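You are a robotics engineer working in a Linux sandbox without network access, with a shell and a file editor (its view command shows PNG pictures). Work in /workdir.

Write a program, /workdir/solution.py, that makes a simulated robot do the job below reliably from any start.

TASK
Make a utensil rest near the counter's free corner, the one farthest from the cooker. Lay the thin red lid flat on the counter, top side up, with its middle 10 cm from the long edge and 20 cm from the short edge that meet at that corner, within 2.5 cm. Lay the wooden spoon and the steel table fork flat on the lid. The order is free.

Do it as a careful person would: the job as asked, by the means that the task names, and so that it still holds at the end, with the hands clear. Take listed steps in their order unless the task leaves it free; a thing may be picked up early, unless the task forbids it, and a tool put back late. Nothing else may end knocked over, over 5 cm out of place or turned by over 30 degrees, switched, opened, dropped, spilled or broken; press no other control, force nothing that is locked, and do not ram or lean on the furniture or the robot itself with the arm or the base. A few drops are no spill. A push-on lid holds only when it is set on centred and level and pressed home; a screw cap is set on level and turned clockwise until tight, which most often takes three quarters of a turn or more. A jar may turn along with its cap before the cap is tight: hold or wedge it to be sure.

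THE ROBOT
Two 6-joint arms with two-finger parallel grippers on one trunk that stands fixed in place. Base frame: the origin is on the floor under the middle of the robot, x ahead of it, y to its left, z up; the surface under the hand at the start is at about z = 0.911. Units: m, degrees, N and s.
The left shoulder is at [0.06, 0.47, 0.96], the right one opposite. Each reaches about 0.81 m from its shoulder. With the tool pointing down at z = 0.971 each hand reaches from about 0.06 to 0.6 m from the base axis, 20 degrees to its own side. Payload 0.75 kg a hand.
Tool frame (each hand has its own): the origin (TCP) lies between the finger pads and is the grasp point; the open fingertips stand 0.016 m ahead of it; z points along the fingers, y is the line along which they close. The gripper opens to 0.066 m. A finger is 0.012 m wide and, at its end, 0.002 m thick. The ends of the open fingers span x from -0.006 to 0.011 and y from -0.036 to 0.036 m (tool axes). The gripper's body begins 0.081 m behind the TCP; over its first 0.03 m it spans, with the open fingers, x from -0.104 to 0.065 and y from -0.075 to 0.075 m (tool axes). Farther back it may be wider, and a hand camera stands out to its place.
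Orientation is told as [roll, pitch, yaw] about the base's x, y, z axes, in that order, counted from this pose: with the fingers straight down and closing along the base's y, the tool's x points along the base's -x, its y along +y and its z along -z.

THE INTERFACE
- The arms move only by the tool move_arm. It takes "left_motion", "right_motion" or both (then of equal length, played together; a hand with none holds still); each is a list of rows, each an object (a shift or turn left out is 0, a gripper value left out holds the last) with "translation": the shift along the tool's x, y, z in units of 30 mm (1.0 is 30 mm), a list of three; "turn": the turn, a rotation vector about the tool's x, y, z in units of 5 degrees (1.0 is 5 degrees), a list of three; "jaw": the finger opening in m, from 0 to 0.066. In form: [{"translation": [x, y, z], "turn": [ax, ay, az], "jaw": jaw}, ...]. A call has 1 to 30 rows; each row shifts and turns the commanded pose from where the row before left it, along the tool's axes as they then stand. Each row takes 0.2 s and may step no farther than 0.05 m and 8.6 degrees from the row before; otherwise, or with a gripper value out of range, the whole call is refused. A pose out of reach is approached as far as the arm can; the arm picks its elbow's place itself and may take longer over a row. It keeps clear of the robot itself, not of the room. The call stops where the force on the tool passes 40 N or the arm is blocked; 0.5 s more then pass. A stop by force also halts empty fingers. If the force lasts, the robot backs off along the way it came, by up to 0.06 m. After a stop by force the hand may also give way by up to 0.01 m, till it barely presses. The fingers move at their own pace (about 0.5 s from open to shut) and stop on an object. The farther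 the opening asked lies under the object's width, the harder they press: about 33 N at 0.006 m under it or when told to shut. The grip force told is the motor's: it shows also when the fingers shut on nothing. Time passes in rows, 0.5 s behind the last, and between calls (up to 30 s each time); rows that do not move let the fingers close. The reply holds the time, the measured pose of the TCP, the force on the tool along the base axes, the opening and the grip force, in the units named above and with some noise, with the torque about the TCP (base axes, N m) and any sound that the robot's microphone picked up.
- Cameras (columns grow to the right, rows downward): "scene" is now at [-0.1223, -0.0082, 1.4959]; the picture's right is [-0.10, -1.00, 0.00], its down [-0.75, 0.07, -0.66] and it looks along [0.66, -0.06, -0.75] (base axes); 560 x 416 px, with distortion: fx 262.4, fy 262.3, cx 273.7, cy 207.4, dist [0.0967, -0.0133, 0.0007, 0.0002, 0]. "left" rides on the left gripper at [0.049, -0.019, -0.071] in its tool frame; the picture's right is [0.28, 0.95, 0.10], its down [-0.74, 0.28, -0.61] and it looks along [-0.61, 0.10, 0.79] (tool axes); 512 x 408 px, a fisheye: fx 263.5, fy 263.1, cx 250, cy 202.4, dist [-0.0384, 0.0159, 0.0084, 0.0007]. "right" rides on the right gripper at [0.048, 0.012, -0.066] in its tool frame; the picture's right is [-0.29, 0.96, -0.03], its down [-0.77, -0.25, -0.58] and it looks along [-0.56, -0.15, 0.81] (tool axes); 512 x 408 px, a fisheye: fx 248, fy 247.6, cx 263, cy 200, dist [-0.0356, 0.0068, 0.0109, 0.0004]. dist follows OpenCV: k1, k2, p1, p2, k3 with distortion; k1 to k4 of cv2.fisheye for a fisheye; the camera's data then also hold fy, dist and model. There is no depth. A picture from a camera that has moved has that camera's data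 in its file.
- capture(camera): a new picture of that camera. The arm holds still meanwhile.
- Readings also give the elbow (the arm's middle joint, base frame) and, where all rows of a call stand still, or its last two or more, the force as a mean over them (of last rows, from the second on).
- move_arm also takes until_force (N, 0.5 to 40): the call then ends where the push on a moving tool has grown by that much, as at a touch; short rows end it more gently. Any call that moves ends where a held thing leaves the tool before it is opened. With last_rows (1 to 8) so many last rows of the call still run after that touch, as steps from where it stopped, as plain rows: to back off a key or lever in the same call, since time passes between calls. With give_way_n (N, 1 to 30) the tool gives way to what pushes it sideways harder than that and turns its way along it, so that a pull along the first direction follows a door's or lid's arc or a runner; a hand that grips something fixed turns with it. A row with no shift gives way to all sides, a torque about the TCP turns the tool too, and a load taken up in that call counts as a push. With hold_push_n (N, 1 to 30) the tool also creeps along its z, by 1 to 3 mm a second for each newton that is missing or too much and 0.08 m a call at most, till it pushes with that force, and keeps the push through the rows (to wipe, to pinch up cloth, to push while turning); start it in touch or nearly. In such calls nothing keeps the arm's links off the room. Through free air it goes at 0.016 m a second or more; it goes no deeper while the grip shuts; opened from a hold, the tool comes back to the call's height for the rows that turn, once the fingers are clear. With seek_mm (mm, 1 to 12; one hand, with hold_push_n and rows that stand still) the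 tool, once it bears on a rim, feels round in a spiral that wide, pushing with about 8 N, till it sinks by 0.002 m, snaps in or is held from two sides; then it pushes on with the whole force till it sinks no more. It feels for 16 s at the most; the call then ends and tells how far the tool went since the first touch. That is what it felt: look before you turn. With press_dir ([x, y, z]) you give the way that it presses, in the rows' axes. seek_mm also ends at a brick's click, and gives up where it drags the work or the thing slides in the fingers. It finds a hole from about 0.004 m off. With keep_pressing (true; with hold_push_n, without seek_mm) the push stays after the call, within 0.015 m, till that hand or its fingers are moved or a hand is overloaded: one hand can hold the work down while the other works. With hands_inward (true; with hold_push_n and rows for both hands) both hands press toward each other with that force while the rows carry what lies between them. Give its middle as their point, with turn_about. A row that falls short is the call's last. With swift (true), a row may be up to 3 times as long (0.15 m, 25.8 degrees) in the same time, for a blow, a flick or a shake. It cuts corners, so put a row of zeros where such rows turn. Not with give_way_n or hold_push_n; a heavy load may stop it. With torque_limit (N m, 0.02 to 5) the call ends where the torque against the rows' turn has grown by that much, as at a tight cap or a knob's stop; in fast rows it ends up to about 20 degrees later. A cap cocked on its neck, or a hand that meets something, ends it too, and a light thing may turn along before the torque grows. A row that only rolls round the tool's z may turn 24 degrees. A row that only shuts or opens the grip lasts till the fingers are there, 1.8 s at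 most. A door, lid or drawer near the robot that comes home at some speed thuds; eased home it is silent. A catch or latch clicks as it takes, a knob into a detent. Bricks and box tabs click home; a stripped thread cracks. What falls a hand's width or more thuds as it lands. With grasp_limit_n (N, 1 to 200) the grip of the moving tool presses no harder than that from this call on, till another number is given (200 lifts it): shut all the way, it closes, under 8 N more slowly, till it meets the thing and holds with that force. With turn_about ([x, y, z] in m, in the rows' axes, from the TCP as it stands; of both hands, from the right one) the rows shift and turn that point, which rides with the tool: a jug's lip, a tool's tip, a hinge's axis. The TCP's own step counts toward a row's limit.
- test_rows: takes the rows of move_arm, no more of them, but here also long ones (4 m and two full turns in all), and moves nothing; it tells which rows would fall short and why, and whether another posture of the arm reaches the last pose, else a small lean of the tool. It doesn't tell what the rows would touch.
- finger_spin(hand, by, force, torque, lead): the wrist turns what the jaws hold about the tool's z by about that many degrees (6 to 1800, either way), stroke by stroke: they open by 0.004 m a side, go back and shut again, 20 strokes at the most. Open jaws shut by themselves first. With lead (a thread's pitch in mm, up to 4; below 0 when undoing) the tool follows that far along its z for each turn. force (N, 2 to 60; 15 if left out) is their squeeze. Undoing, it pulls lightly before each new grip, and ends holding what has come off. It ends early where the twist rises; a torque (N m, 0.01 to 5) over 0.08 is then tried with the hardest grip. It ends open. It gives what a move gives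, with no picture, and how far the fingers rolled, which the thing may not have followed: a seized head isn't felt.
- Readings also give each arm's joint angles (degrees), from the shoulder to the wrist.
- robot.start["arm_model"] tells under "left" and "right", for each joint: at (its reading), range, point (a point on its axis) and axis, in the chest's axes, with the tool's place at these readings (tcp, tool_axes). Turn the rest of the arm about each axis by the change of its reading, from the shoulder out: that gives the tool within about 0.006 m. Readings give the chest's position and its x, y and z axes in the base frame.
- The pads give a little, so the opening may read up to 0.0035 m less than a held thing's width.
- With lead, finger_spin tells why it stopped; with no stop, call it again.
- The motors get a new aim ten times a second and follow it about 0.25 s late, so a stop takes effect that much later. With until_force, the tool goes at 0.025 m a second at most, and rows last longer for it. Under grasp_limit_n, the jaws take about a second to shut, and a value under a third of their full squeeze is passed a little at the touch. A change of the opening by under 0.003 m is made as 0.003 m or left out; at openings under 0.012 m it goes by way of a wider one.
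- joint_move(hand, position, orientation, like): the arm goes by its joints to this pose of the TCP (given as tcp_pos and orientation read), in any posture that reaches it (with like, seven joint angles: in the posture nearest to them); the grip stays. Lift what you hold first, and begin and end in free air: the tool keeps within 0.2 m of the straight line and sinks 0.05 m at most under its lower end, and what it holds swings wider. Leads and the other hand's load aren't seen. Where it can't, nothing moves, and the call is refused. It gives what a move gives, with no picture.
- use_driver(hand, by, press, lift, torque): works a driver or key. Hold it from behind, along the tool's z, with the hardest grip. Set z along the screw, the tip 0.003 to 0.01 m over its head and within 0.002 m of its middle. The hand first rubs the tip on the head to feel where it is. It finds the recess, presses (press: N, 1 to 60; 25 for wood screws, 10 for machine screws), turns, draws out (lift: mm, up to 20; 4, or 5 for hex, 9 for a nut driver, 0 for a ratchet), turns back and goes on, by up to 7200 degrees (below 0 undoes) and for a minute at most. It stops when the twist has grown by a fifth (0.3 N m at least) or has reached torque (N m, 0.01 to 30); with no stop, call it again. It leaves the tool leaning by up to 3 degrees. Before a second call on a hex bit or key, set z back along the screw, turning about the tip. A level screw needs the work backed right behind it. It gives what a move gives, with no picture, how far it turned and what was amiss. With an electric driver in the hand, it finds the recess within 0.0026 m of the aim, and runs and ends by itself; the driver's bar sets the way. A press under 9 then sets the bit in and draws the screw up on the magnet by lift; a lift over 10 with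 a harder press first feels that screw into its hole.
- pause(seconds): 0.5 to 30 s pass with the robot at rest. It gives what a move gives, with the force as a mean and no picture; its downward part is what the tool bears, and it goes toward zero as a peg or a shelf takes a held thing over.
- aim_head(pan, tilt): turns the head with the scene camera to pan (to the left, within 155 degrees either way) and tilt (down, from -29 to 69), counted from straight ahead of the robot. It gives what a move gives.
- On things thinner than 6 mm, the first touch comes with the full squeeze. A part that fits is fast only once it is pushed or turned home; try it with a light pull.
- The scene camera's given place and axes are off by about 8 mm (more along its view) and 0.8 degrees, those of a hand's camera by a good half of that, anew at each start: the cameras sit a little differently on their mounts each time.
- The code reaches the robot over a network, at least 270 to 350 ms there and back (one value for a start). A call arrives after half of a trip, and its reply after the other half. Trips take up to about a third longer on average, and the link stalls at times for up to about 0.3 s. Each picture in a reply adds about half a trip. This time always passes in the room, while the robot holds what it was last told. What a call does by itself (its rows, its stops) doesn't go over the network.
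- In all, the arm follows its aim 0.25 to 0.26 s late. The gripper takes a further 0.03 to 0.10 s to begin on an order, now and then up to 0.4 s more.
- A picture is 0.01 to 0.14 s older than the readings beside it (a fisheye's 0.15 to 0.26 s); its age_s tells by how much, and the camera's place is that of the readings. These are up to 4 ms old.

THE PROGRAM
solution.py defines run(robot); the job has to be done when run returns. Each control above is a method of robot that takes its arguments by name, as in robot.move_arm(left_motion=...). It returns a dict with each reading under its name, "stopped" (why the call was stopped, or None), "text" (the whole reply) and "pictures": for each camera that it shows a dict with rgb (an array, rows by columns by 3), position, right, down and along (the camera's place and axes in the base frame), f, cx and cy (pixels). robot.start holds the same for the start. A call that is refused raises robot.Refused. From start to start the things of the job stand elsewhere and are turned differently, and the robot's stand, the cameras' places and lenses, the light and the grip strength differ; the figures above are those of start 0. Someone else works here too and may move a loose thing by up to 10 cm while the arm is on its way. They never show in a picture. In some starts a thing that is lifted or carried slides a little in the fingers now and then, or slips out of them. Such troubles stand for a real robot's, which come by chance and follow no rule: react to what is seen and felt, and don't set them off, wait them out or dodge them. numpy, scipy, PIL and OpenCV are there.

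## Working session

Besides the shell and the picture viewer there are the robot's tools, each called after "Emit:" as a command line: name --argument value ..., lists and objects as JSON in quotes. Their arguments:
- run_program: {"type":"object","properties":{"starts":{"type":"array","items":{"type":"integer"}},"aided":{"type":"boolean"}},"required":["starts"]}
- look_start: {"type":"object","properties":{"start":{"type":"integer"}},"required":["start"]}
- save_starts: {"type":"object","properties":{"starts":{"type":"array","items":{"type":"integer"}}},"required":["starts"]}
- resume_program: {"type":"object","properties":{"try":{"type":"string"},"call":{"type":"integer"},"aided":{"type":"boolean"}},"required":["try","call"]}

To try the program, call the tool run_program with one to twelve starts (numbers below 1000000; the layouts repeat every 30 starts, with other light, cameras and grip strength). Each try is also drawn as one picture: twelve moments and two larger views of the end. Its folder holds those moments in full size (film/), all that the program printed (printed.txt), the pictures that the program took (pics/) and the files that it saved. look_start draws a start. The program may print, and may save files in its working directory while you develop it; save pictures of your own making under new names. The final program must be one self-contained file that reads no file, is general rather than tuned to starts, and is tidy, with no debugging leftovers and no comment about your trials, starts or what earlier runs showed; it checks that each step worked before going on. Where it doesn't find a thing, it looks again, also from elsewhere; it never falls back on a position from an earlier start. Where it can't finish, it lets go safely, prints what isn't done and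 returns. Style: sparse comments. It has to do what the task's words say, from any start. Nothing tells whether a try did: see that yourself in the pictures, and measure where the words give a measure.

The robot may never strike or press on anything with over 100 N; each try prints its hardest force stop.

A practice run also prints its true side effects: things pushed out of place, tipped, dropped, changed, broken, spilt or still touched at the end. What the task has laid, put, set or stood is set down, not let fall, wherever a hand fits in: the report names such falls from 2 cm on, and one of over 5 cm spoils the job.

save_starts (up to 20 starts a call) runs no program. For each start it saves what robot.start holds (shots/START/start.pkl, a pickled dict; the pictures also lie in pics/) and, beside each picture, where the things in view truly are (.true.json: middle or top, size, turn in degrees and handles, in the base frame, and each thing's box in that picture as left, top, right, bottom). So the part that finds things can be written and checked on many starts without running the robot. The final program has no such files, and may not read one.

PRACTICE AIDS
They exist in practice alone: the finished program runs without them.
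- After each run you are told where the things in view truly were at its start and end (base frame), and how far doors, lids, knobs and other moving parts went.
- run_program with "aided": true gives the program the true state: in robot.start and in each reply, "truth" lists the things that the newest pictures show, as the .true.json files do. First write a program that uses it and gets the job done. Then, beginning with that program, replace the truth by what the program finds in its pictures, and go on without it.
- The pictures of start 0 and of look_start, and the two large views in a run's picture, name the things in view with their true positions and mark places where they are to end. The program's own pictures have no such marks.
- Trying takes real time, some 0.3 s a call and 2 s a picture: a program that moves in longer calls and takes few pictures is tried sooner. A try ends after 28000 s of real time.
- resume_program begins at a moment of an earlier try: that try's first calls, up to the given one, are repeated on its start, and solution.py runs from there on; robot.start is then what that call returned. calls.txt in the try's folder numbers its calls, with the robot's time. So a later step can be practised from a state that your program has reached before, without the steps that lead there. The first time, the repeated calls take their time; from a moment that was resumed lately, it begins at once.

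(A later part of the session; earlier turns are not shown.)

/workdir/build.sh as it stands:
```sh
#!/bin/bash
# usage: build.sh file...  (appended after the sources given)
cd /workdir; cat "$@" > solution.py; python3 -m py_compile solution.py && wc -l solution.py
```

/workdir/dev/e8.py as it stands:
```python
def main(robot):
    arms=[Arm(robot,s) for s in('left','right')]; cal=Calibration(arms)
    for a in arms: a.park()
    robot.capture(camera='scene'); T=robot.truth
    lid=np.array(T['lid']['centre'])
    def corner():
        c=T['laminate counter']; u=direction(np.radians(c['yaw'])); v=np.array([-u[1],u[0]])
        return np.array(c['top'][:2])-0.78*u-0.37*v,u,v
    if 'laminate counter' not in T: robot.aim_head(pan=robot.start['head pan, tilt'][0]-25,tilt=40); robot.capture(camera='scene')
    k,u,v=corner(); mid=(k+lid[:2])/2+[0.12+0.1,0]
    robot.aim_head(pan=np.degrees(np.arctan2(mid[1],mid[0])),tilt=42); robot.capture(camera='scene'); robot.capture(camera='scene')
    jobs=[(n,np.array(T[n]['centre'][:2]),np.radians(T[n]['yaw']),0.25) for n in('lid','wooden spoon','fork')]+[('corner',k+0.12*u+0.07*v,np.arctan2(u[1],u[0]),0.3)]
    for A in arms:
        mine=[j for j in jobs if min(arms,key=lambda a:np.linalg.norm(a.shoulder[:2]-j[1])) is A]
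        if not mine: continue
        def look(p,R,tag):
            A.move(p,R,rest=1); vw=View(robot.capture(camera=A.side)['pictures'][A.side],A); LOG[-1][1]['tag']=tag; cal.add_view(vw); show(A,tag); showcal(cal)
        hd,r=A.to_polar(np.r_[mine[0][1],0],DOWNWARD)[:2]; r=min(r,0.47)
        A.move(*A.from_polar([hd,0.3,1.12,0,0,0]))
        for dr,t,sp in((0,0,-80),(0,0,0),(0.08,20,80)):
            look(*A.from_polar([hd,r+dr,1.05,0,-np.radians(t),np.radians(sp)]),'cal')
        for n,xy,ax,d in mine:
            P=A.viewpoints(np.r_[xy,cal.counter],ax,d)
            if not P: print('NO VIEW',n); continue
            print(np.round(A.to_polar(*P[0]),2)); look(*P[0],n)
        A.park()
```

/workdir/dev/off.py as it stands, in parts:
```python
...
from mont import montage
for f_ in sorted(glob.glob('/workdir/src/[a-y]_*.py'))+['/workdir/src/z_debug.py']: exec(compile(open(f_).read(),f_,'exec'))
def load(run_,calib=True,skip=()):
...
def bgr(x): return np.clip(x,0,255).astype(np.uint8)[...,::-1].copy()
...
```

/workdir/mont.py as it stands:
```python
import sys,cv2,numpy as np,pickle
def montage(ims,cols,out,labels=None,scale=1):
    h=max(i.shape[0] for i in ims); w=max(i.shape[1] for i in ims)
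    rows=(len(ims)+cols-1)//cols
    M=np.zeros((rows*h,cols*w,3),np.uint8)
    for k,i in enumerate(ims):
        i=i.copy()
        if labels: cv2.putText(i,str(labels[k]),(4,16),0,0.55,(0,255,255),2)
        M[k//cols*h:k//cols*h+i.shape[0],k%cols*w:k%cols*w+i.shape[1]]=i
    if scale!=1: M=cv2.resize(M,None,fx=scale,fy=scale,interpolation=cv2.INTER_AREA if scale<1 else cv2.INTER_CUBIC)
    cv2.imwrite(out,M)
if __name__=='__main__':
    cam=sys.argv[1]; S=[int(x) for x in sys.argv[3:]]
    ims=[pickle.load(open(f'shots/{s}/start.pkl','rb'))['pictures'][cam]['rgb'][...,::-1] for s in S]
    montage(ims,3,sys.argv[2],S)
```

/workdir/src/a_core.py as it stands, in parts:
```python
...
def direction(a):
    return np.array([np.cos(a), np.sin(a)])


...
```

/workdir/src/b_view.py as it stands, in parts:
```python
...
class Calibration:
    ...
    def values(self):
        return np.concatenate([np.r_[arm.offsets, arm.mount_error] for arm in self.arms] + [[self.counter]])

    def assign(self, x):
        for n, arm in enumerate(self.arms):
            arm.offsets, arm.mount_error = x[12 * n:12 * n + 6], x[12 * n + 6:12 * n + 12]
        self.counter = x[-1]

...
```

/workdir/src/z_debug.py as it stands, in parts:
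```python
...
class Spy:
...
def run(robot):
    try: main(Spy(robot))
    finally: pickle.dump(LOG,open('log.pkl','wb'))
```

```bash
cd /workdir; python3 - <<'E'
s=open('src/z_debug.py').read()
s=s.replace("LOG=[]\n","LOG=[]\nimport builtins\nDBG=None\ndef dprint(*a,**k): builtins.print(*a,**k,file=DBG)\n").replace("    print(","    dprint(").replace(": print(",": dprint(")
s=s.replace("    try: main(Spy(robot))\n    finally: pickle","    global DBG\n    DBG=open('dbg.txt','w')\n    try: main(Spy(robot))\n    finally: DBG.close(); pickle")
open('src/z_debug.py','w').write(s)
s=open('dev/e8.py').read()
s=s.replace("print(","dprint(").replace("        c=T['laminate counter'];","        if 'laminate counter' not in T: return lid[:2]+[-0.08,0.53],direction(-np.pi/2),direction(0)\n        c=T['laminate counter'];")
s=s.replace("    if 'laminate counter' not in T: robot.aim_head(pan=robot.start['head pan, tilt'][0]-25,tilt=40); robot.capture(camera='scene')\n","")
s=s.replace("    jobs=[","    k,u,v=corner()\n    jobs=[")
open('dev/e8.py','w').write(s)
E
./build.sh src/a_core.py src/b_view.py src/z_debug.py dev/e8.py; tail -42 solution.py | head -16
```

```text
474 solution.py
        return f
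def show(a,tag,target=None):
    p,R=a.pose(); pa,Ra=target or a.aimed_pose(); r=a.reply; h=a.side
    dprint(f"[{len(LOG)-1}] {tag} t={r['clock']:.0f} {h}",np.round(p,4),'err',np.round((p-pa)*1000,1),np.round(np.degrees(rotation_vector(R@Ra.T)),1),'F',r[h+'_force'],'gap',r[h+'_finger_gap'])
def showcal(c):
    x=c.values(); g=np.linalg.norm(c.misfits(x),axis=1)
    for n,a in enumerate(c.arms):
        if any(v.arm is a for v in c.views): dprint('  cal',a.side,np.round(np.degrees(a.offsets),1),np.round(a.mount_error[:3]*1000,1),np.round(np.degrees(a.mount_error[3:]),1),end='')
    dprint(' z',round(c.counter,4),'pairs',len(c.pairs),'n',len(g),'med',np.round(np.median(g),2) if len(g) else '','in',np.round((g<2).mean(),2) if len(g) else '')
def run(robot):
    global DBG
    DBG=open('dbg.txt','w')
    try: main(Spy(robot))
    finally: DBG.close(); pickle.dump(LOG,open('log.pkl','wb'))

def main(robot):
```

Emit:
run_program --starts '[73,74,75,76,77,79,80,81,84,85,87,88]' --aided true

```text
start 73: the program ran to its end; ended at 85 s after 37 calls; force stops 0; side effects: none; picture: runs/013_start73/film.png
truly, at the start (base frame, m): lid middle [0.338, -0.08, 0.93], turned -91.0 degrees; laminate counter top [0.678, -0.385, 0.911], turned -91.0 degrees; wooden spoon middle [0.607, 0.281, 0.919], turned -41.0 degrees; fork middle [0.496, 0.167, 0.922], turned 96.0 degrees; potato masher middle [0.554, -0.191, 0.941], turned 127.0 degrees
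truly, at the end (base frame, m): lid middle [0.338, -0.08, 0.93], turned -91.0 degrees; laminate counter top [0.678, -0.385, 0.911], turned -91.0 degrees; wooden spoon middle [0.607, 0.281, 0.919], turned -41.0 degrees; fork middle [0.496, 0.167, 0.922], turned 96.0 degrees
truly, parts that move: pepper mill head turns from 0 (shut) to 360 (open) degrees: 0 at the start, 0 to 0 on the way, 0 at the end

start 74: the program ran to its end; ended at 54 s after 26 calls; force stops 0; side effects: none; picture: runs/013_start74/film.png
truly, at the start (base frame, m): lid middle [0.378, 0.073, 0.93], turned -91.0 degrees; laminate counter top [0.647, -0.14, 0.911], turned -95.0 degrees; wooden spoon middle [0.513, 0.134, 0.919], turned 93.0 degrees; fork middle [0.655, 0.347, 0.922], turned -3.0 degrees; pepper mill head middle [0.498, -0.258, 1.054], turned to 0.0 degrees (shut 0.0, open 360.0); pepper mill middle [0.498, -0.258, 0.971], turned -84.0 degrees; salt shaker middle [0.588, -0.354, 0.955], turned -127.0 degrees; peeled avocado half middle [0.673, -0.568, 0.931]
truly, at the end (base frame, m): lid middle [0.378, 0.073, 0.93], turned -91.0 degrees; laminate counter top [0.647, -0.14, 0.911], turned -95.0 degrees; wooden spoon middle [0.513, 0.134, 0.919], turned 93.0 degrees; fork middle [0.655, 0.347, 0.922], turned -3.0 degrees
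truly, parts that move: pepper mill head turns from 0 (shut) to 360 (open) degrees: 0 at the start, 0 to 0 on the way, 0 at the end

start 75: the program ran to its end; ended at 91 s after 37 calls; force stops 0; side effects: none; picture: runs/013_start75/film.png
truly, at the start (base frame, m): lid middle [0.413, -0.25, 0.926], turned -46.0 degrees; laminate counter top [0.701, -0.381, 0.907], turned -90.0 degrees; wooden spoon middle [0.558, -0.092, 0.915], turned -8.0 degrees; fork middle [0.486, 0.066, 0.918], turned -170.0 degrees
truly, at the end (base frame, m): lid middle [0.413, -0.25, 0.926], turned -46.0 degrees; laminate counter top [0.701, -0.381, 0.907], turned -90.0 degrees; wooden spoon middle [0.558, -0.092, 0.915], turned -8.0 degrees; fork middle [0.486, 0.066, 0.918], turned -170.0 degrees
truly, parts that move: pepper mill head turns from 0 (shut) to 360 (open) degrees: 0 at the start, 0 to 0 on the way, 0 at the end

start 76: the program ran to its end; ended at 86 s after 36 calls; force stops 0; side effects: none; picture: runs/013_start76/film.png
truly, at the start (base frame, m): lid middle [0.363, -0.24, 0.919], turned -63.0 degrees; wooden spoon middle [0.567, -0.158, 0.908], turned -10.0 degrees; fork middle [0.584, 0.114, 0.912], turned -36.0 degrees; potato masher middle [0.594, -0.366, 0.93], turned 98.0 degrees; pepper mill head middle [0.54, -0.511, 1.043], turned to 0.0 degrees (shut 0.0, open 360.0); pepper mill middle [0.54, -0.511, 0.96], turned -127.0 degrees
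truly, at the end (base frame, m): lid middle [0.363, -0.24, 0.919], turned -63.0 degrees; laminate counter top [0.637, -0.439, 0.9], turned -92.0 degrees; wooden spoon middle [0.567, -0.158, 0.908], turned -10.0 degrees; fork middle [0.584, 0.114, 0.912], turned -36.0 degrees
truly, parts that move: pepper mill head turns from 0 (shut) to 360 (open) degrees: 0 at the start, 0 to 0 on the way, 0 at the end

start 77: the program ran to its end; ended at 88 s after 36 calls; force stops 0; side effects: none; picture: runs/013_start77/film.png
truly, at the start (base frame, m): lid middle [0.363, -0.014, 0.925], turned -94.0 degrees; laminate counter top [0.66, -0.321, 0.907], turned -93.0 degrees; wooden spoon middle [0.605, 0.103, 0.915], turned 149.0 degrees; fork middle [0.711, 0.352, 0.918], turned 55.0 degrees; pepper mill head middle [0.486, -0.332, 1.05], turned to 0.0 degrees (shut 0.0, open 360.0); potato masher middle [0.564, -0.179, 0.937], turned 84.0 degrees; pepper mill middle [0.486, -0.332, 0.966], turned -119.0 degrees
truly, at the end (base frame, m): lid middle [0.363, -0.014, 0.925], turned -94.0 degrees; laminate counter top [0.66, -0.321, 0.907], turned -93.0 degrees; wooden spoon middle [0.605, 0.103, 0.915], turned 149.0 degrees; fork middle [0.711, 0.352, 0.918], turned 55.0 degrees
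truly, parts that move: pepper mill head turns from 0 (shut) to 360 (open) degrees: 0 at the start, 0 to 0 on the way, 0 at the end

start 79: the program ran to its end; ended at 56 s after 25 calls; force stops 0; side effects: none; picture: runs/013_start79/film.png
truly, at the start (base frame, m): lid middle [0.371, -0.705, 0.934], turned -37.0 degrees; laminate counter top [0.662, -0.921, 0.915], turned -88.0 degrees; wooden spoon middle [0.583, -0.523, 0.923], turned -138.0 degrees; fork middle [0.616, -0.281, 0.927], turned -10.0 degrees
truly, at the end (base frame, m): lid middle [0.371, -0.705, 0.934], turned -37.0 degrees; laminate counter top [0.662, -0.921, 0.915], turned -88.0 degrees; wooden spoon middle [0.583, -0.523, 0.923], turned -138.0 degrees; fork middle [0.616, -0.281, 0.927], turned -10.0 degrees
truly, parts that move: pepper mill head turns from 0 (shut) to 360 (open) degrees: 0 at the start, 0 to 0 on the way, 0 at the end

start 80: the program ran to its end; ended at 92 s after 37 calls; force stops 0; side effects: none; picture: runs/013_start80/film.png
truly, at the start (base frame, m): lid middle [0.357, -0.144, 0.934], turned -90.0 degrees; laminate counter top [0.648, -0.307, 0.915], turned -90.0 degrees; wooden spoon middle [0.469, -0.019, 0.923], turned 180.0 degrees; fork middle [0.63, 0.125, 0.926], turned 27.0 degrees
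truly, at the end (base frame, m): lid middle [0.357, -0.144, 0.934], turned -90.0 degrees; laminate counter top [0.648, -0.307, 0.915], turned -90.0 degrees; wooden spoon middle [0.469, -0.019, 0.923], turned 180.0 degrees; fork middle [0.63, 0.125, 0.926], turned 27.0 degrees
truly, parts that move: pepper mill head turns from 0 (shut) to 360 (open) degrees: 0 at the start, 0 to 0 on the way, 0 at the end

start 81: the program ran to its end; ended at 98 s after 37 calls; force stops 0; side effects: none; picture: runs/013_start81/film.png
truly, at the start (base frame, m): lid middle [0.4, -0.263, 0.934], turned -37.0 degrees; laminate counter top [0.629, -0.58, 0.916], turned -91.0 degrees; wooden spoon middle [0.679, 0.038, 0.924], turned 100.0 degrees; fork middle [0.496, -0.037, 0.927], turned -64.0 degrees
truly, at the end (base frame, m): lid middle [0.4, -0.263, 0.934], turned -37.0 degrees; laminate counter top [0.629, -0.58, 0.916], turned -91.0 degrees; wooden spoon middle [0.679, 0.038, 0.924], turned 100.0 degrees; fork middle [0.496, -0.037, 0.927], turned -64.0 degrees
truly, parts that move: pepper mill head turns from 0 (shut) to 360 (open) degrees: 0 at the start, 0 to 0 on the way, 0 at the end

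start 84: the program ran to its end; ended at 51 s after 25 calls; force stops 0; side effects: none; picture: runs/013_start84/film.png
truly, at the start (base frame, m): lid middle [0.41, 0.187, 0.936], turned -100.0 degrees; laminate counter top [0.684, 0.049, 0.917], turned -95.0 degrees; wooden spoon middle [0.453, 0.341, 0.925], turned 161.0 degrees; fork middle [0.69, 0.542, 0.928], turned -23.0 degrees; sponge middle [0.576, -0.624, 0.934]; pepper mill head middle [0.573, -0.172, 1.06], turned to 0.0 degrees (shut 0.0, open 360.0); pepper mill middle [0.573, -0.172, 0.977], turned -123.0 degrees
truly, at the end (base frame, m): lid middle [0.41, 0.187, 0.936], turned -100.0 degrees; laminate counter top [0.684, 0.049, 0.917], turned -95.0 degrees; wooden spoon middle [0.453, 0.341, 0.925], turned 161.0 degrees; fork middle [0.69, 0.542, 0.928], turned -23.0 degrees
truly, parts that move: pepper mill head turns from 0 (shut) to 360 (open) degrees: 0 at the start, 0 to 0 on the way, 0 at the end

start 85: the program ran to its end; ended at 57 s after 26 calls; force stops 0; side effects: none; picture: runs/013_start85/film.png
truly, at the start (base frame, m): lid middle [0.404, 0.057, 0.934], turned -100.0 degrees; laminate counter top [0.668, -0.224, 0.916], turned -95.0 degrees; wooden spoon middle [0.579, 0.199, 0.923], turned -106.0 degrees; fork middle [0.729, 0.442, 0.926], turned -43.0 degrees; salt shaker middle [0.557, -0.388, 0.96], turned -135.0 degrees; pepper mill head middle [0.588, -0.295, 1.059], turned to 0.0 degrees (shut 0.0, open 360.0); pepper mill middle [0.588, -0.295, 0.975], turned -116.0 degrees
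truly, at the end (base frame, m): lid middle [0.404, 0.057, 0.934], turned -100.0 degrees; laminate counter top [0.668, -0.224, 0.916], turned -95.0 degrees; wooden spoon middle [0.579, 0.199, 0.923], turned -106.0 degrees; fork middle [0.729, 0.442, 0.926], turned -43.0 degrees
truly, parts that move: pepper mill head turns from 0 (shut) to 360 (open) degrees: 0 at the start, 0 to 0 on the way, 0 at the end

start 87: the program ran to its end; ended at 86 s after 35 calls; force stops 0; side effects: none; picture: runs/013_start87/film.png
truly, at the start (base frame, m): lid middle [0.331, -0.036, 0.93], turned -109.0 degrees; laminate counter top [0.627, -0.365, 0.912], turned -96.0 degrees; wooden spoon middle [0.484, 0.091, 0.92], turned -14.0 degrees; fork middle [0.688, 0.318, 0.922], turned 70.0 degrees; pepper mill head middle [0.499, -0.388, 1.055], turned to 0.0 degrees (shut 0.0, open 360.0); pepper mill middle [0.499, -0.388, 0.971], turned -119.0 degrees; salt shaker middle [0.502, -0.488, 0.956], turned -70.0 degrees
truly, at the end (base frame, m): lid middle [0.331, -0.036, 0.93], turned -109.0 degrees; laminate counter top [0.627, -0.365, 0.912], turned -96.0 degrees; wooden spoon middle [0.484, 0.091, 0.92], turned -14.0 degrees; fork middle [0.688, 0.318, 0.922], turned 70.0 degrees
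truly, parts that move: pepper mill head turns from 0 (shut) to 360 (open) degrees: 0 at the start, 0 to 0 on the way, 0 at the end

start 88: the program ran to its end; ended at 85 s after 37 calls; force stops 0; side effects: none; picture: runs/013_start88/film.png
truly, at the start (base frame, m): lid middle [0.46, -0.203, 0.924], turned -95.0 degrees; laminate counter top [0.755, -0.356, 0.905], turned -89.0 degrees; wooden spoon middle [0.692, 0.117, 0.913], turned -41.0 degrees; fork middle [0.568, 0.012, 0.916], turned -160.0 degrees; pepper mill head middle [0.61, -0.51, 1.048], turned to 0.0 degrees (shut 0.0, open 360.0); pepper mill middle [0.61, -0.51, 0.965], turned -42.0 degrees; salt shaker middle [0.72, -0.566, 0.949], turned -48.0 degrees
truly, at the end (base frame, m): lid middle [0.46, -0.203, 0.924], turned -95.0 degrees; laminate counter top [0.755, -0.356, 0.905], turned -89.0 degrees; wooden spoon middle [0.692, 0.117, 0.913], turned -41.0 degrees; fork middle [0.568, 0.012, 0.916], turned -160.0 degrees
truly, parts that move: pepper mill head turns from 0 (shut) to 360 (open) degrees: 0 at the start, 0 to 0 on the way, 0 at the end
```

```bash
cd /workdir/dev; cat > mk.py <<'E'
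# cache calibrated views of the collection runs
from off import *
import copyreg
D={}
for d in sorted(glob.glob('../runs/01[23]_*')):
    run_=d.split('/')[-1]
    arms,cal,V=load(run_); L=pickle.load(open(d+'/log.pkl','rb'))
    T=V[-1].truth
    D[run_]=dict(x=cal.values(),T=T,tags={i:k.get('tag','scene') for i,(n,k,r) in enumerate(L) if n=='capture'})
pickle.dump(D,open('cache.pkl','wb'))
E
cat >> off.py <<'E'
def dataset(sel=None):
    D=pickle.load(open('/workdir/dev/cache.pkl','rb'))
    for run_,d in D.items():
        if sel and int(run_.split('start')[1]) not in sel: continue
        if 'laminate counter' not in d['T']: continue
        arms,cal,V=load(run_,False); cal.assign(d['x'])
        for v in V: v.tag=d['tags'][v.i]
        cal.views=[v for v in V if v.arm]
        yield int(run_.split('start')[1]),arms,cal,V,d['T']
def true_corner(T):
    c=T['laminate counter']; u=direction(np.radians(c['yaw'])); v=np.array([-u[1],u[0]])
    return np.array(c['top'][:2])-0.78*u-0.37*v,np.radians(c['yaw']),c['top'][2]
E
time python3 mk.py; cat > g3.py <<'E'
from off import *
ims=[];lab=[]
for s,arms,cal,V,T in dataset():
    v=[v for v in V if not v.arm][-1]; ims.append(bgr(v.rgb[:300])); lab.append(s)
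montage(ims,4,'../v/a.png',lab,0.8)
E
python3 g3.py
```

```text
real	1m21.143s
user	1m17.152s
sys	0m7.875s
```

View /workdir/v/a.png

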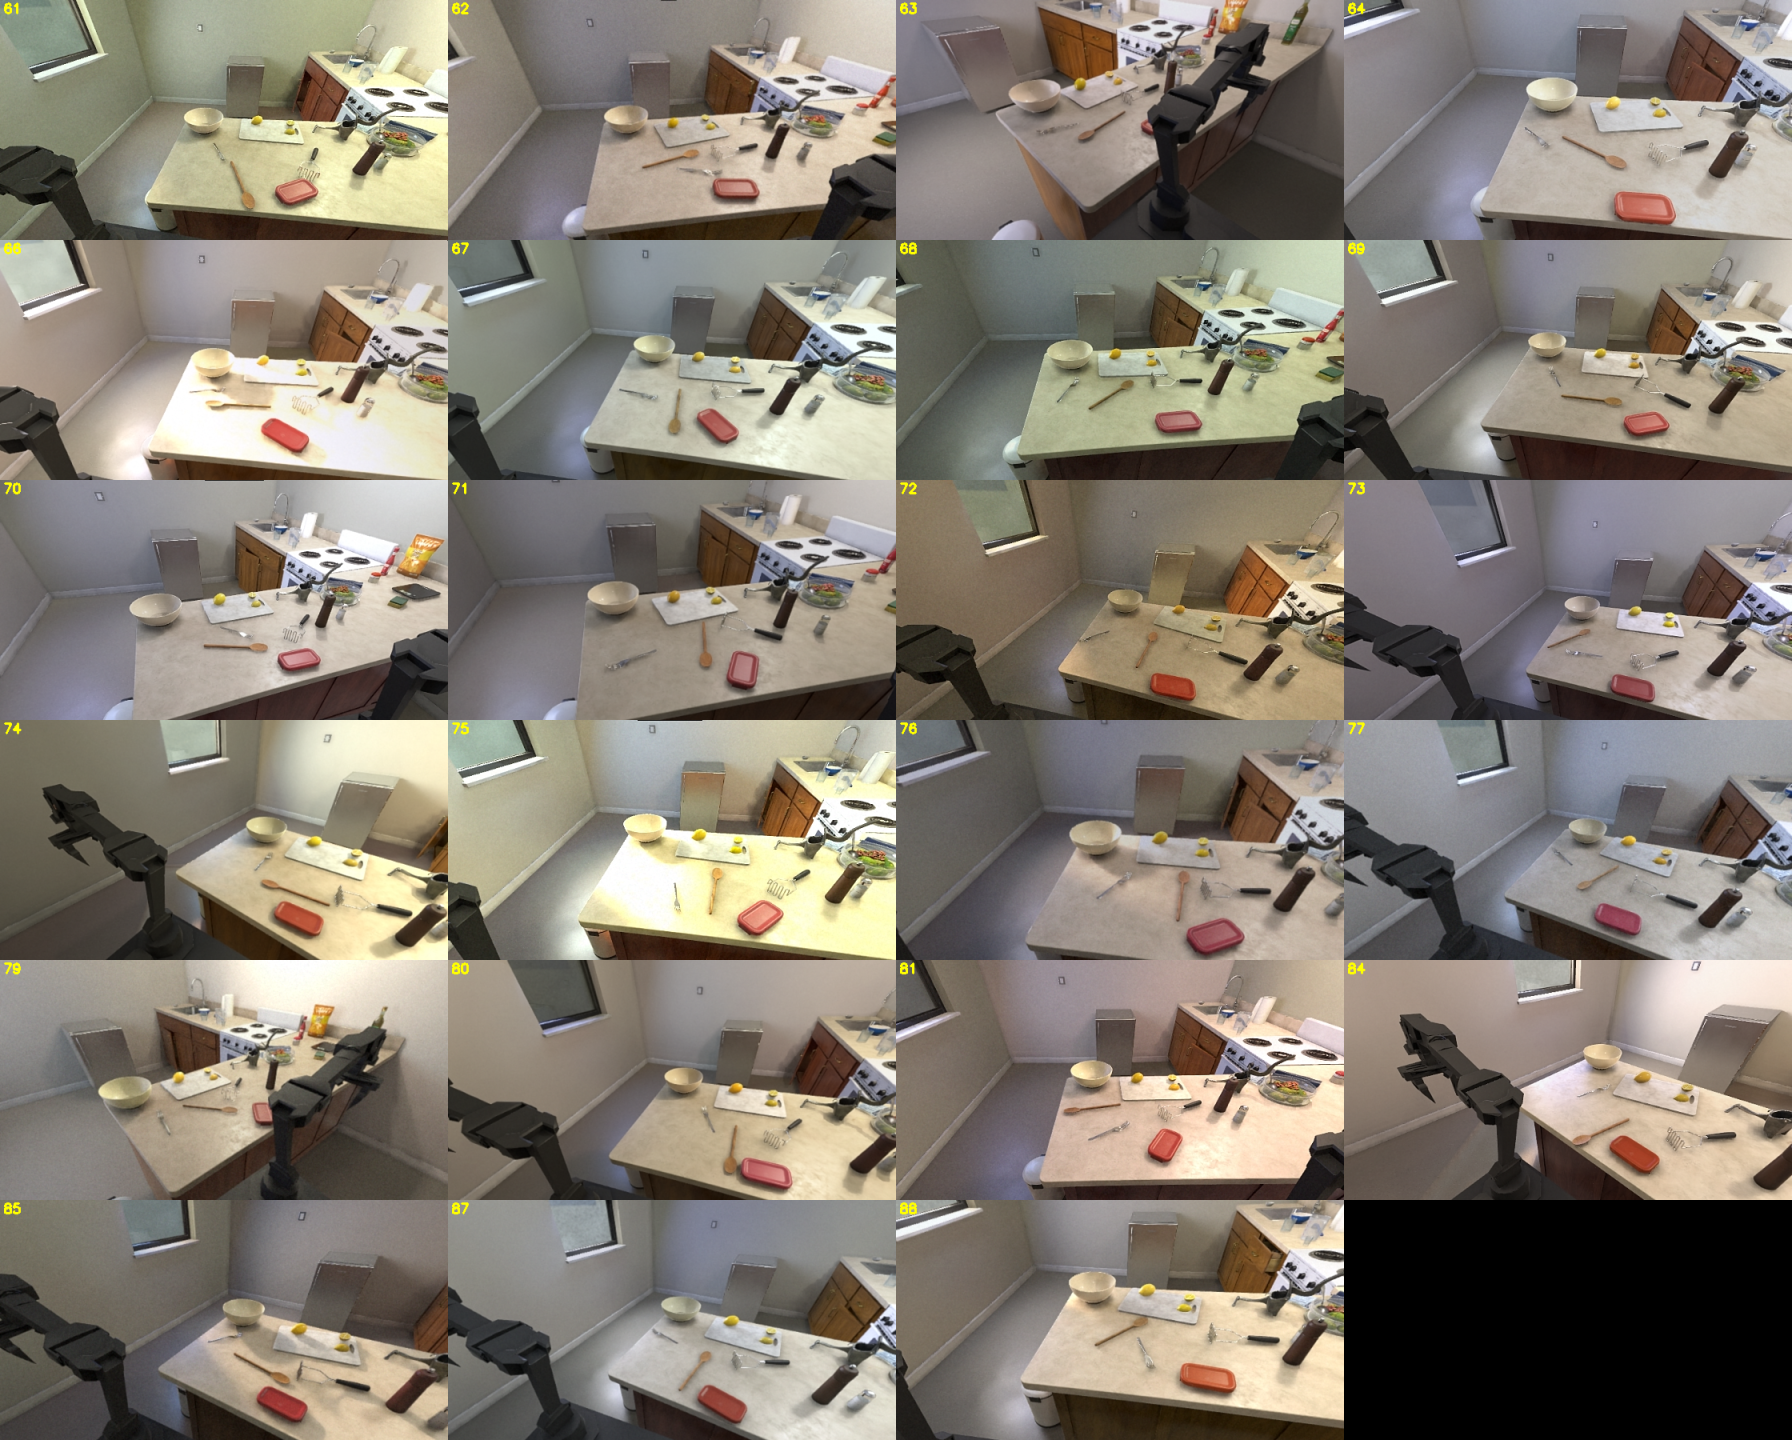

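```bash
cd /workdir/dev; cat > g4.py <<'E'
from off import *
ims=[];lab=[]
for s,arms,cal,V,T in dataset():
    v=[v for v in V if v.tag==sys.argv[1]][-1]; ims.append(bgr(v.rgb[:int(sys.argv[2])])); lab.append(s)
montage(ims,5,'../v/a.png',lab,0.7)
E
python3 g4.py fork 260
```

```text
(no output)
```

View /workdir/v/a.png

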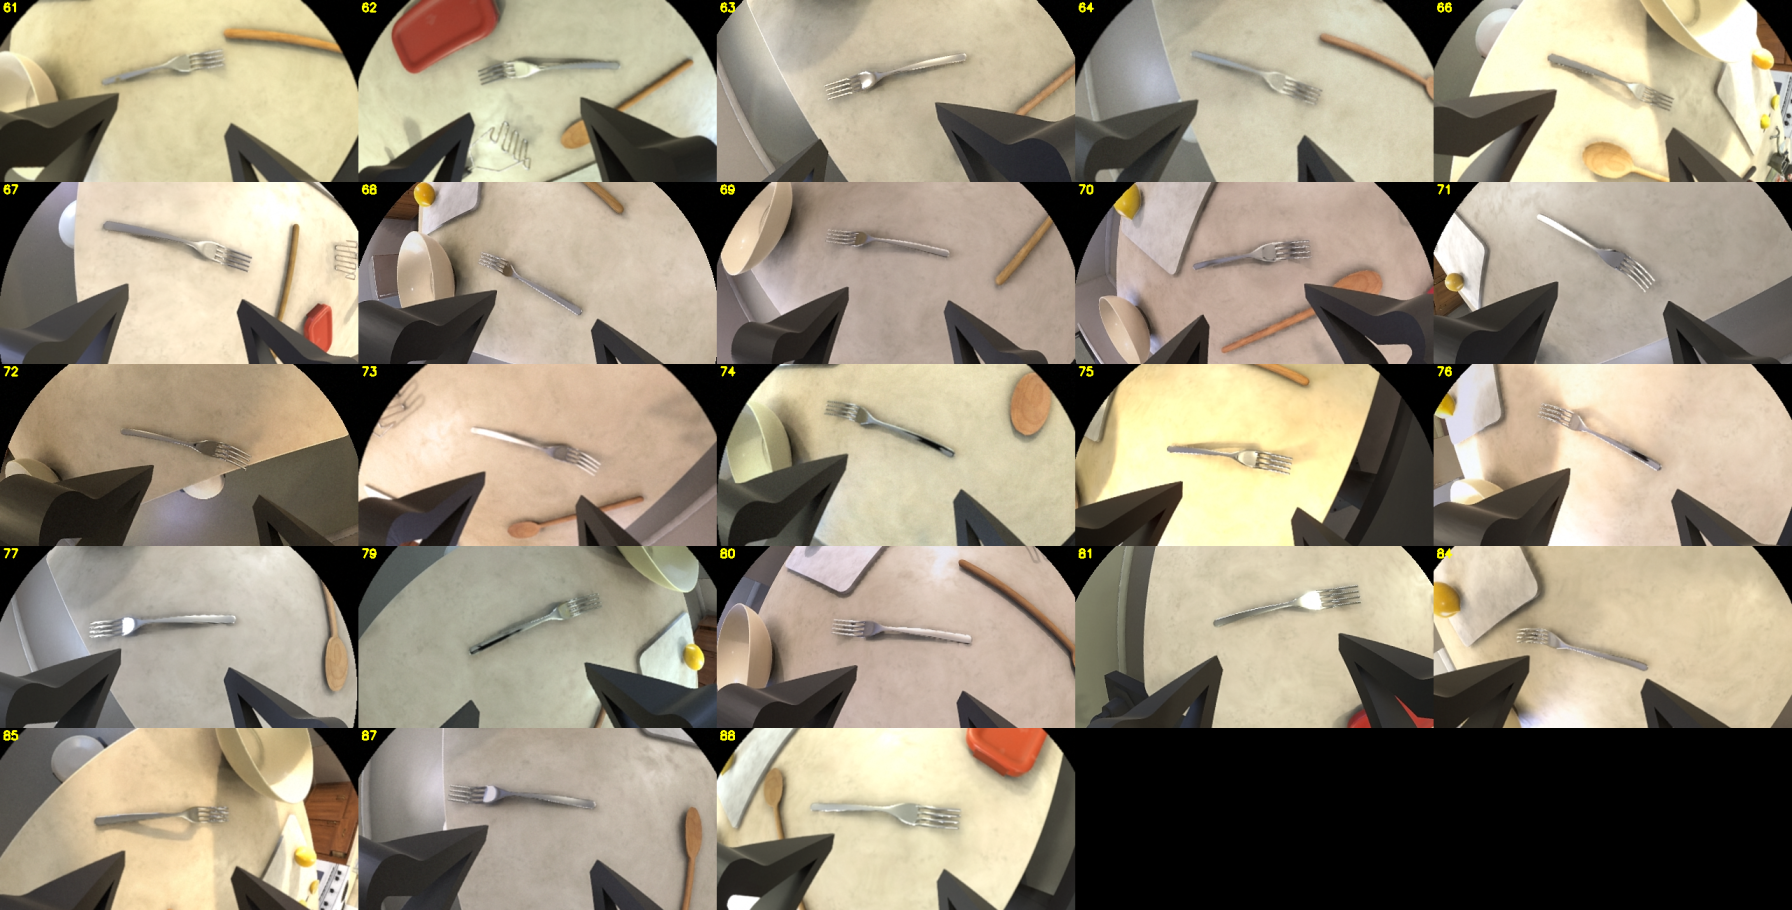

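```bash
cd /workdir; ls; cat src/a_core.py
```

```text
__pycache__
build.sh
crops.py
dev
last.py
mont.py
pics
runs
shots
solution.py
src
start0
summ.py
v
"""Lay the red lid near the counter's free corner, then the wooden spoon and the fork on it."""
import itertools

import cv2
import numpy as np
from scipy import ndimage as ndi
from scipy.spatial.transform import Rotation

UP = np.array([0.0, 0.0, 1.0])
DOWNWARD = np.diag([-1.0, 1.0, -1.0])
TIP = 0.016
WIDE = 0.066
COUNTER_GUESS = 0.911


class Trouble(Exception):
    """A step did not go as planned."""


# ---------------------------------------------------------------- geometry

def turn(vector):
    return Rotation.from_rotvec(vector).as_matrix()


def rotation_vector(R):
    return Rotation.from_matrix(R).as_rotvec()


def rot_z(a):
    c, s = np.cos(a), np.sin(a)
    return np.array([[c, -s, 0.0], [s, c, 0.0], [0.0, 0.0, 1.0]])


def rot_y(a):
    c, s = np.cos(a), np.sin(a)
    return np.array([[c, 0.0, s], [0.0, 1.0, 0.0], [-s, 0.0, c]])


def rot_x(a):
    c, s = np.cos(a), np.sin(a)
    return np.array([[1.0, 0.0, 0.0], [0.0, c, -s], [0.0, s, c]])


def wrap(a, period=2 * np.pi):
    return (a + period / 2) % period - period / 2


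def direction(a):
    return np.array([np.cos(a), np.sin(a)])


def camera_axes(picture):
    u, _, vt = np.linalg.svd(np.array([picture['right'], picture['down'], picture['along']], float).T)
    return u @ vt


# ---------------------------------------------------------------- arms

class Arm:
    """One arm. Poses are true ones: the joint readings plus their calibrated offsets."""

    def __init__(self, robot, side):
        self.robot, self.side = robot, side
        self.sign = 1 if side == 'left' else -1
        self.reply = robot.start
        model = robot.start['arm_model'][side]
        points = np.array(model['point'])
        self.shoulder = points[1] + robot.start['chest position']
        self.upper = np.linalg.norm(points[3] - points[1])
        self.fore = np.linalg.norm(points[5] - points[3])
        self.hand = np.linalg.norm(np.array(model['tcp']) - points[5])
        self.offsets = np.zeros(6)
        self.mount_error = np.zeros(6)
        p, R = self.read_pose()
        picture = robot.start['pictures'][side]
        self.mount = R.T @ (np.array(picture['position']) - p), R.T @ camera_axes(picture)
        self.aim = self.read_joints()
        self.parked = False

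    def forward(self, q):
        heading, a1, a2 = rot_z(q[0]), q[1], q[1] + q[2]
        reach = self.upper * np.sin(a1) + self.fore * np.sin(a2)
        rise = self.upper * np.cos(a1) + self.fore * np.cos(a2)
        R = heading @ rot_y(a2) @ rot_z(q[3]) @ rot_y(q[4]) @ rot_z(q[5])
        return self.shoulder + heading @ [reach, 0.0, rise] + self.hand * R[:, 2], R

    def inverse(self, p, R):
        d = p - self.hand * R[:, 2] - self.shoulder
        span = min(np.linalg.norm(d), self.upper + self.fore - 1e-6)
        line = np.arctan2(np.hypot(d[0], d[1]), d[2])
        a1 = line - np.arccos((self.upper ** 2 + span ** 2 - self.fore ** 2) / (2 * self.upper * span))
        a2 = line + np.arccos((self.fore ** 2 + span ** 2 - self.upper ** 2) / (2 * self.fore * span))
        heading = np.arctan2(d[1], d[0])
        M = (rot_z(heading) @ rot_y(a2)).T @ R
        return np.array([heading, a1, a2 - a1, np.arctan2(M[1, 2], M[0, 2]),
                         np.arccos(np.clip(M[2, 2], -1, 1)), np.arctan2(M[2, 1], -M[2, 0])])

    def slack(self, p, R):
        """Degrees by which the pose keeps clear of the nearest joint limit."""
        true = self.inverse(p, R)
        q = np.degrees(true - self.offsets)
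        return min(80 - q[1], min(q[2], np.degrees(true[2])) - 17, 130 - q[2], 100 - abs(q[3]),
                   124 - q[4], q[4] - 15, 172 - abs(q[5]))

    def read_pose(self):
        angles = self.reply[self.side + '_orientation']
        R = Rotation.from_euler('xyz', angles, degrees=True).as_matrix() @ DOWNWARD
        return np.array(self.reply[self.side + '_tcp_pos']), R

    def read_joints(self):
        return self.inverse(*self.read_pose())

    def pose(self):
        return self.forward(self.read_joints() + self.offsets)

    def aimed_pose(self):
        return self.forward(self.aim + self.offsets)

    def gap(self):
        return self.reply[self.side + '_finger_gap']

    def to_polar(self, p, R):
        """Heading, radius and height about the shoulder, then the tool's lean (two) and spin."""
        d = p - self.shoulder
        heading = np.arctan2(d[1], d[0])
        local = rot_z(-heading) @ R
        axis = np.cross(-UP, local[:, 2])
        size = np.linalg.norm(axis)
        lean = axis / max(size, 1e-9) * np.arctan2(size, -local[2, 2])
        rest = turn(-lean) @ local @ DOWNWARD
        return np.array([heading, np.hypot(d[0], d[1]), p[2], lean[0], lean[1], np.arctan2(rest[1, 0], rest[0, 0])])

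    def from_polar(self, c):
        p = np.append(self.shoulder[:2] + c[1] * direction(c[0]), c[2])
        return p, rot_z(c[0]) @ turn([c[3], c[4], 0.0]) @ rot_z(c[5]) @ DOWNWARD

    def send(self, rows, **options):
        for first in range(0, len(rows), 30):
            self.reply = self.robot.move_arm(**{self.side + '_motion': rows[first:first + 30]}, **options)
            if self.reply['stopped'] or 'out of reach' in self.reply['text']:
                self.aim = self.read_joints()
                raise Trouble(f"the {self.side} arm stopped: {self.reply['stopped'] or 'out of reach'}")

    def follow(self, joints, jaw=None, rest=0):
        """Command a list of joint vectors, one or more rows each."""
        rows, (p, R) = [], self.forward(self.aim)
        for q in joints:
            p1, R1 = self.forward(q)
            spin = rotation_vector(R.T @ R1)
            parts = int(max(np.linalg.norm(p1 - p) / 0.048, np.degrees(np.linalg.norm(spin)) / 8.3)) + 1
            for k in range(parts):
                shift = (R @ turn(spin * k / parts)).T @ (p1 - p) / parts
                rows.append({'translation': (shift / 0.03).tolist(), 'turn': (np.degrees(spin) / parts / 5).tolist()})
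            p, R = p1, R1
        if jaw is not None:
            rows[0]['jaw'] = jaw
        self.aim, self.parked = joints[-1], False
        self.send(rows + [{}] * rest)

    def path(self, start, end, step=0.04):
        """Poses from start to end, round the shoulder, eased in and out."""
        a, b = self.to_polar(*start), self.to_polar(*end)
        d = b - a
        length = np.linalg.norm([d[0] * max(a[1], b[1]), d[1], d[2]])
        angle = np.degrees(np.linalg.norm([d[0] + d[5], d[3], d[4]]))
        count = int(max(length / step, angle / 8)) + 3
        speed = np.minimum(np.minimum(np.arange(count), np.arange(count)[::-1]) + 1, 3)
        return [self.from_polar(a + d * t) for t in np.cumsum(speed) / speed.sum()]

    def move(self, p, R, step=0.04, jaw=None, rest=0):
        poses = self.path(self.aimed_pose(), (p, R), step)
        self.follow([self.inverse(*pose) - self.offsets for pose in poses], jaw, rest)

    def settle(self, p, R, within=0.003, tries=3):
        """Make up for the joints' lag until the tool is at the pose."""
        wanted = self.inverse(p, R) - self.offsets
        for _ in range(tries):
            if np.linalg.norm(self.pose()[0] - p) < within:
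                break
            aim = wanted + np.clip(self.aim - self.read_joints(), -0.06, 0.06)
            aim[2] = max(aim[2], np.radians(16))
            self.follow([(self.aim + aim) / 2, aim])

    def grip(self, jaw, rows=4):
        self.send([{'jaw': jaw}] + [{}] * (rows - 1))

    def press(self, rows, force=4):
        """Play rows while the tool creeps down till it bears lightly on what is under it."""
        p, R = self.forward(self.aim)
        self.send(rows, hold_push_n=force, press_dir=(R.T @ -UP).tolist())
        p[2] = self.read_pose()[0][2] - 0.008
        self.aim = self.inverse(p, R)

    def viewpoints(self, target, axis, distance):
        """Poses from which the hand camera sees the target clear of the fingers, best first."""
        heading = self.to_polar(target, DOWNWARD)[0]
        options = []
        for lean, spin in itertools.product(range(0, 41, 10), range(-160, 161, 20)):
            R = self.from_polar([heading, 0, 0, 0, -np.radians(lean), np.radians(spin)])[1]
            ray = R @ rot_y(np.radians(-14)) @ UP
            p = target - distance * ray - R @ self.mount[0]
            if self.slack(p, R) > 6:
                askew = wrap(np.arctan2(R[1, 1], R[0, 1]) - axis, np.pi)
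                options.append(((np.arccos(-ray[2]) / 0.45) ** 2 + (askew / 0.7) ** 2 + (spin / 150) ** 2, p, R))
        return [option[1:] for option in sorted(options, key=lambda option: option[0])]

    def park(self):
        if self.parked:
            return
        c = self.to_polar(*self.aimed_pose())
        if c[2] < 1.1:
            self.move(*self.from_polar([c[0], min(c[1], 0.42), 1.1, 0, 0, c[5]]))
        self.move(*self.from_polar([c[0], 0.25, 1.14, 0, 0, c[5] / 2]), jaw=WIDE)
        self.move(*self.from_polar([1.5 * self.sign, 0.25, 1.14, 0, 0, 0]))
        self.parked = True
```

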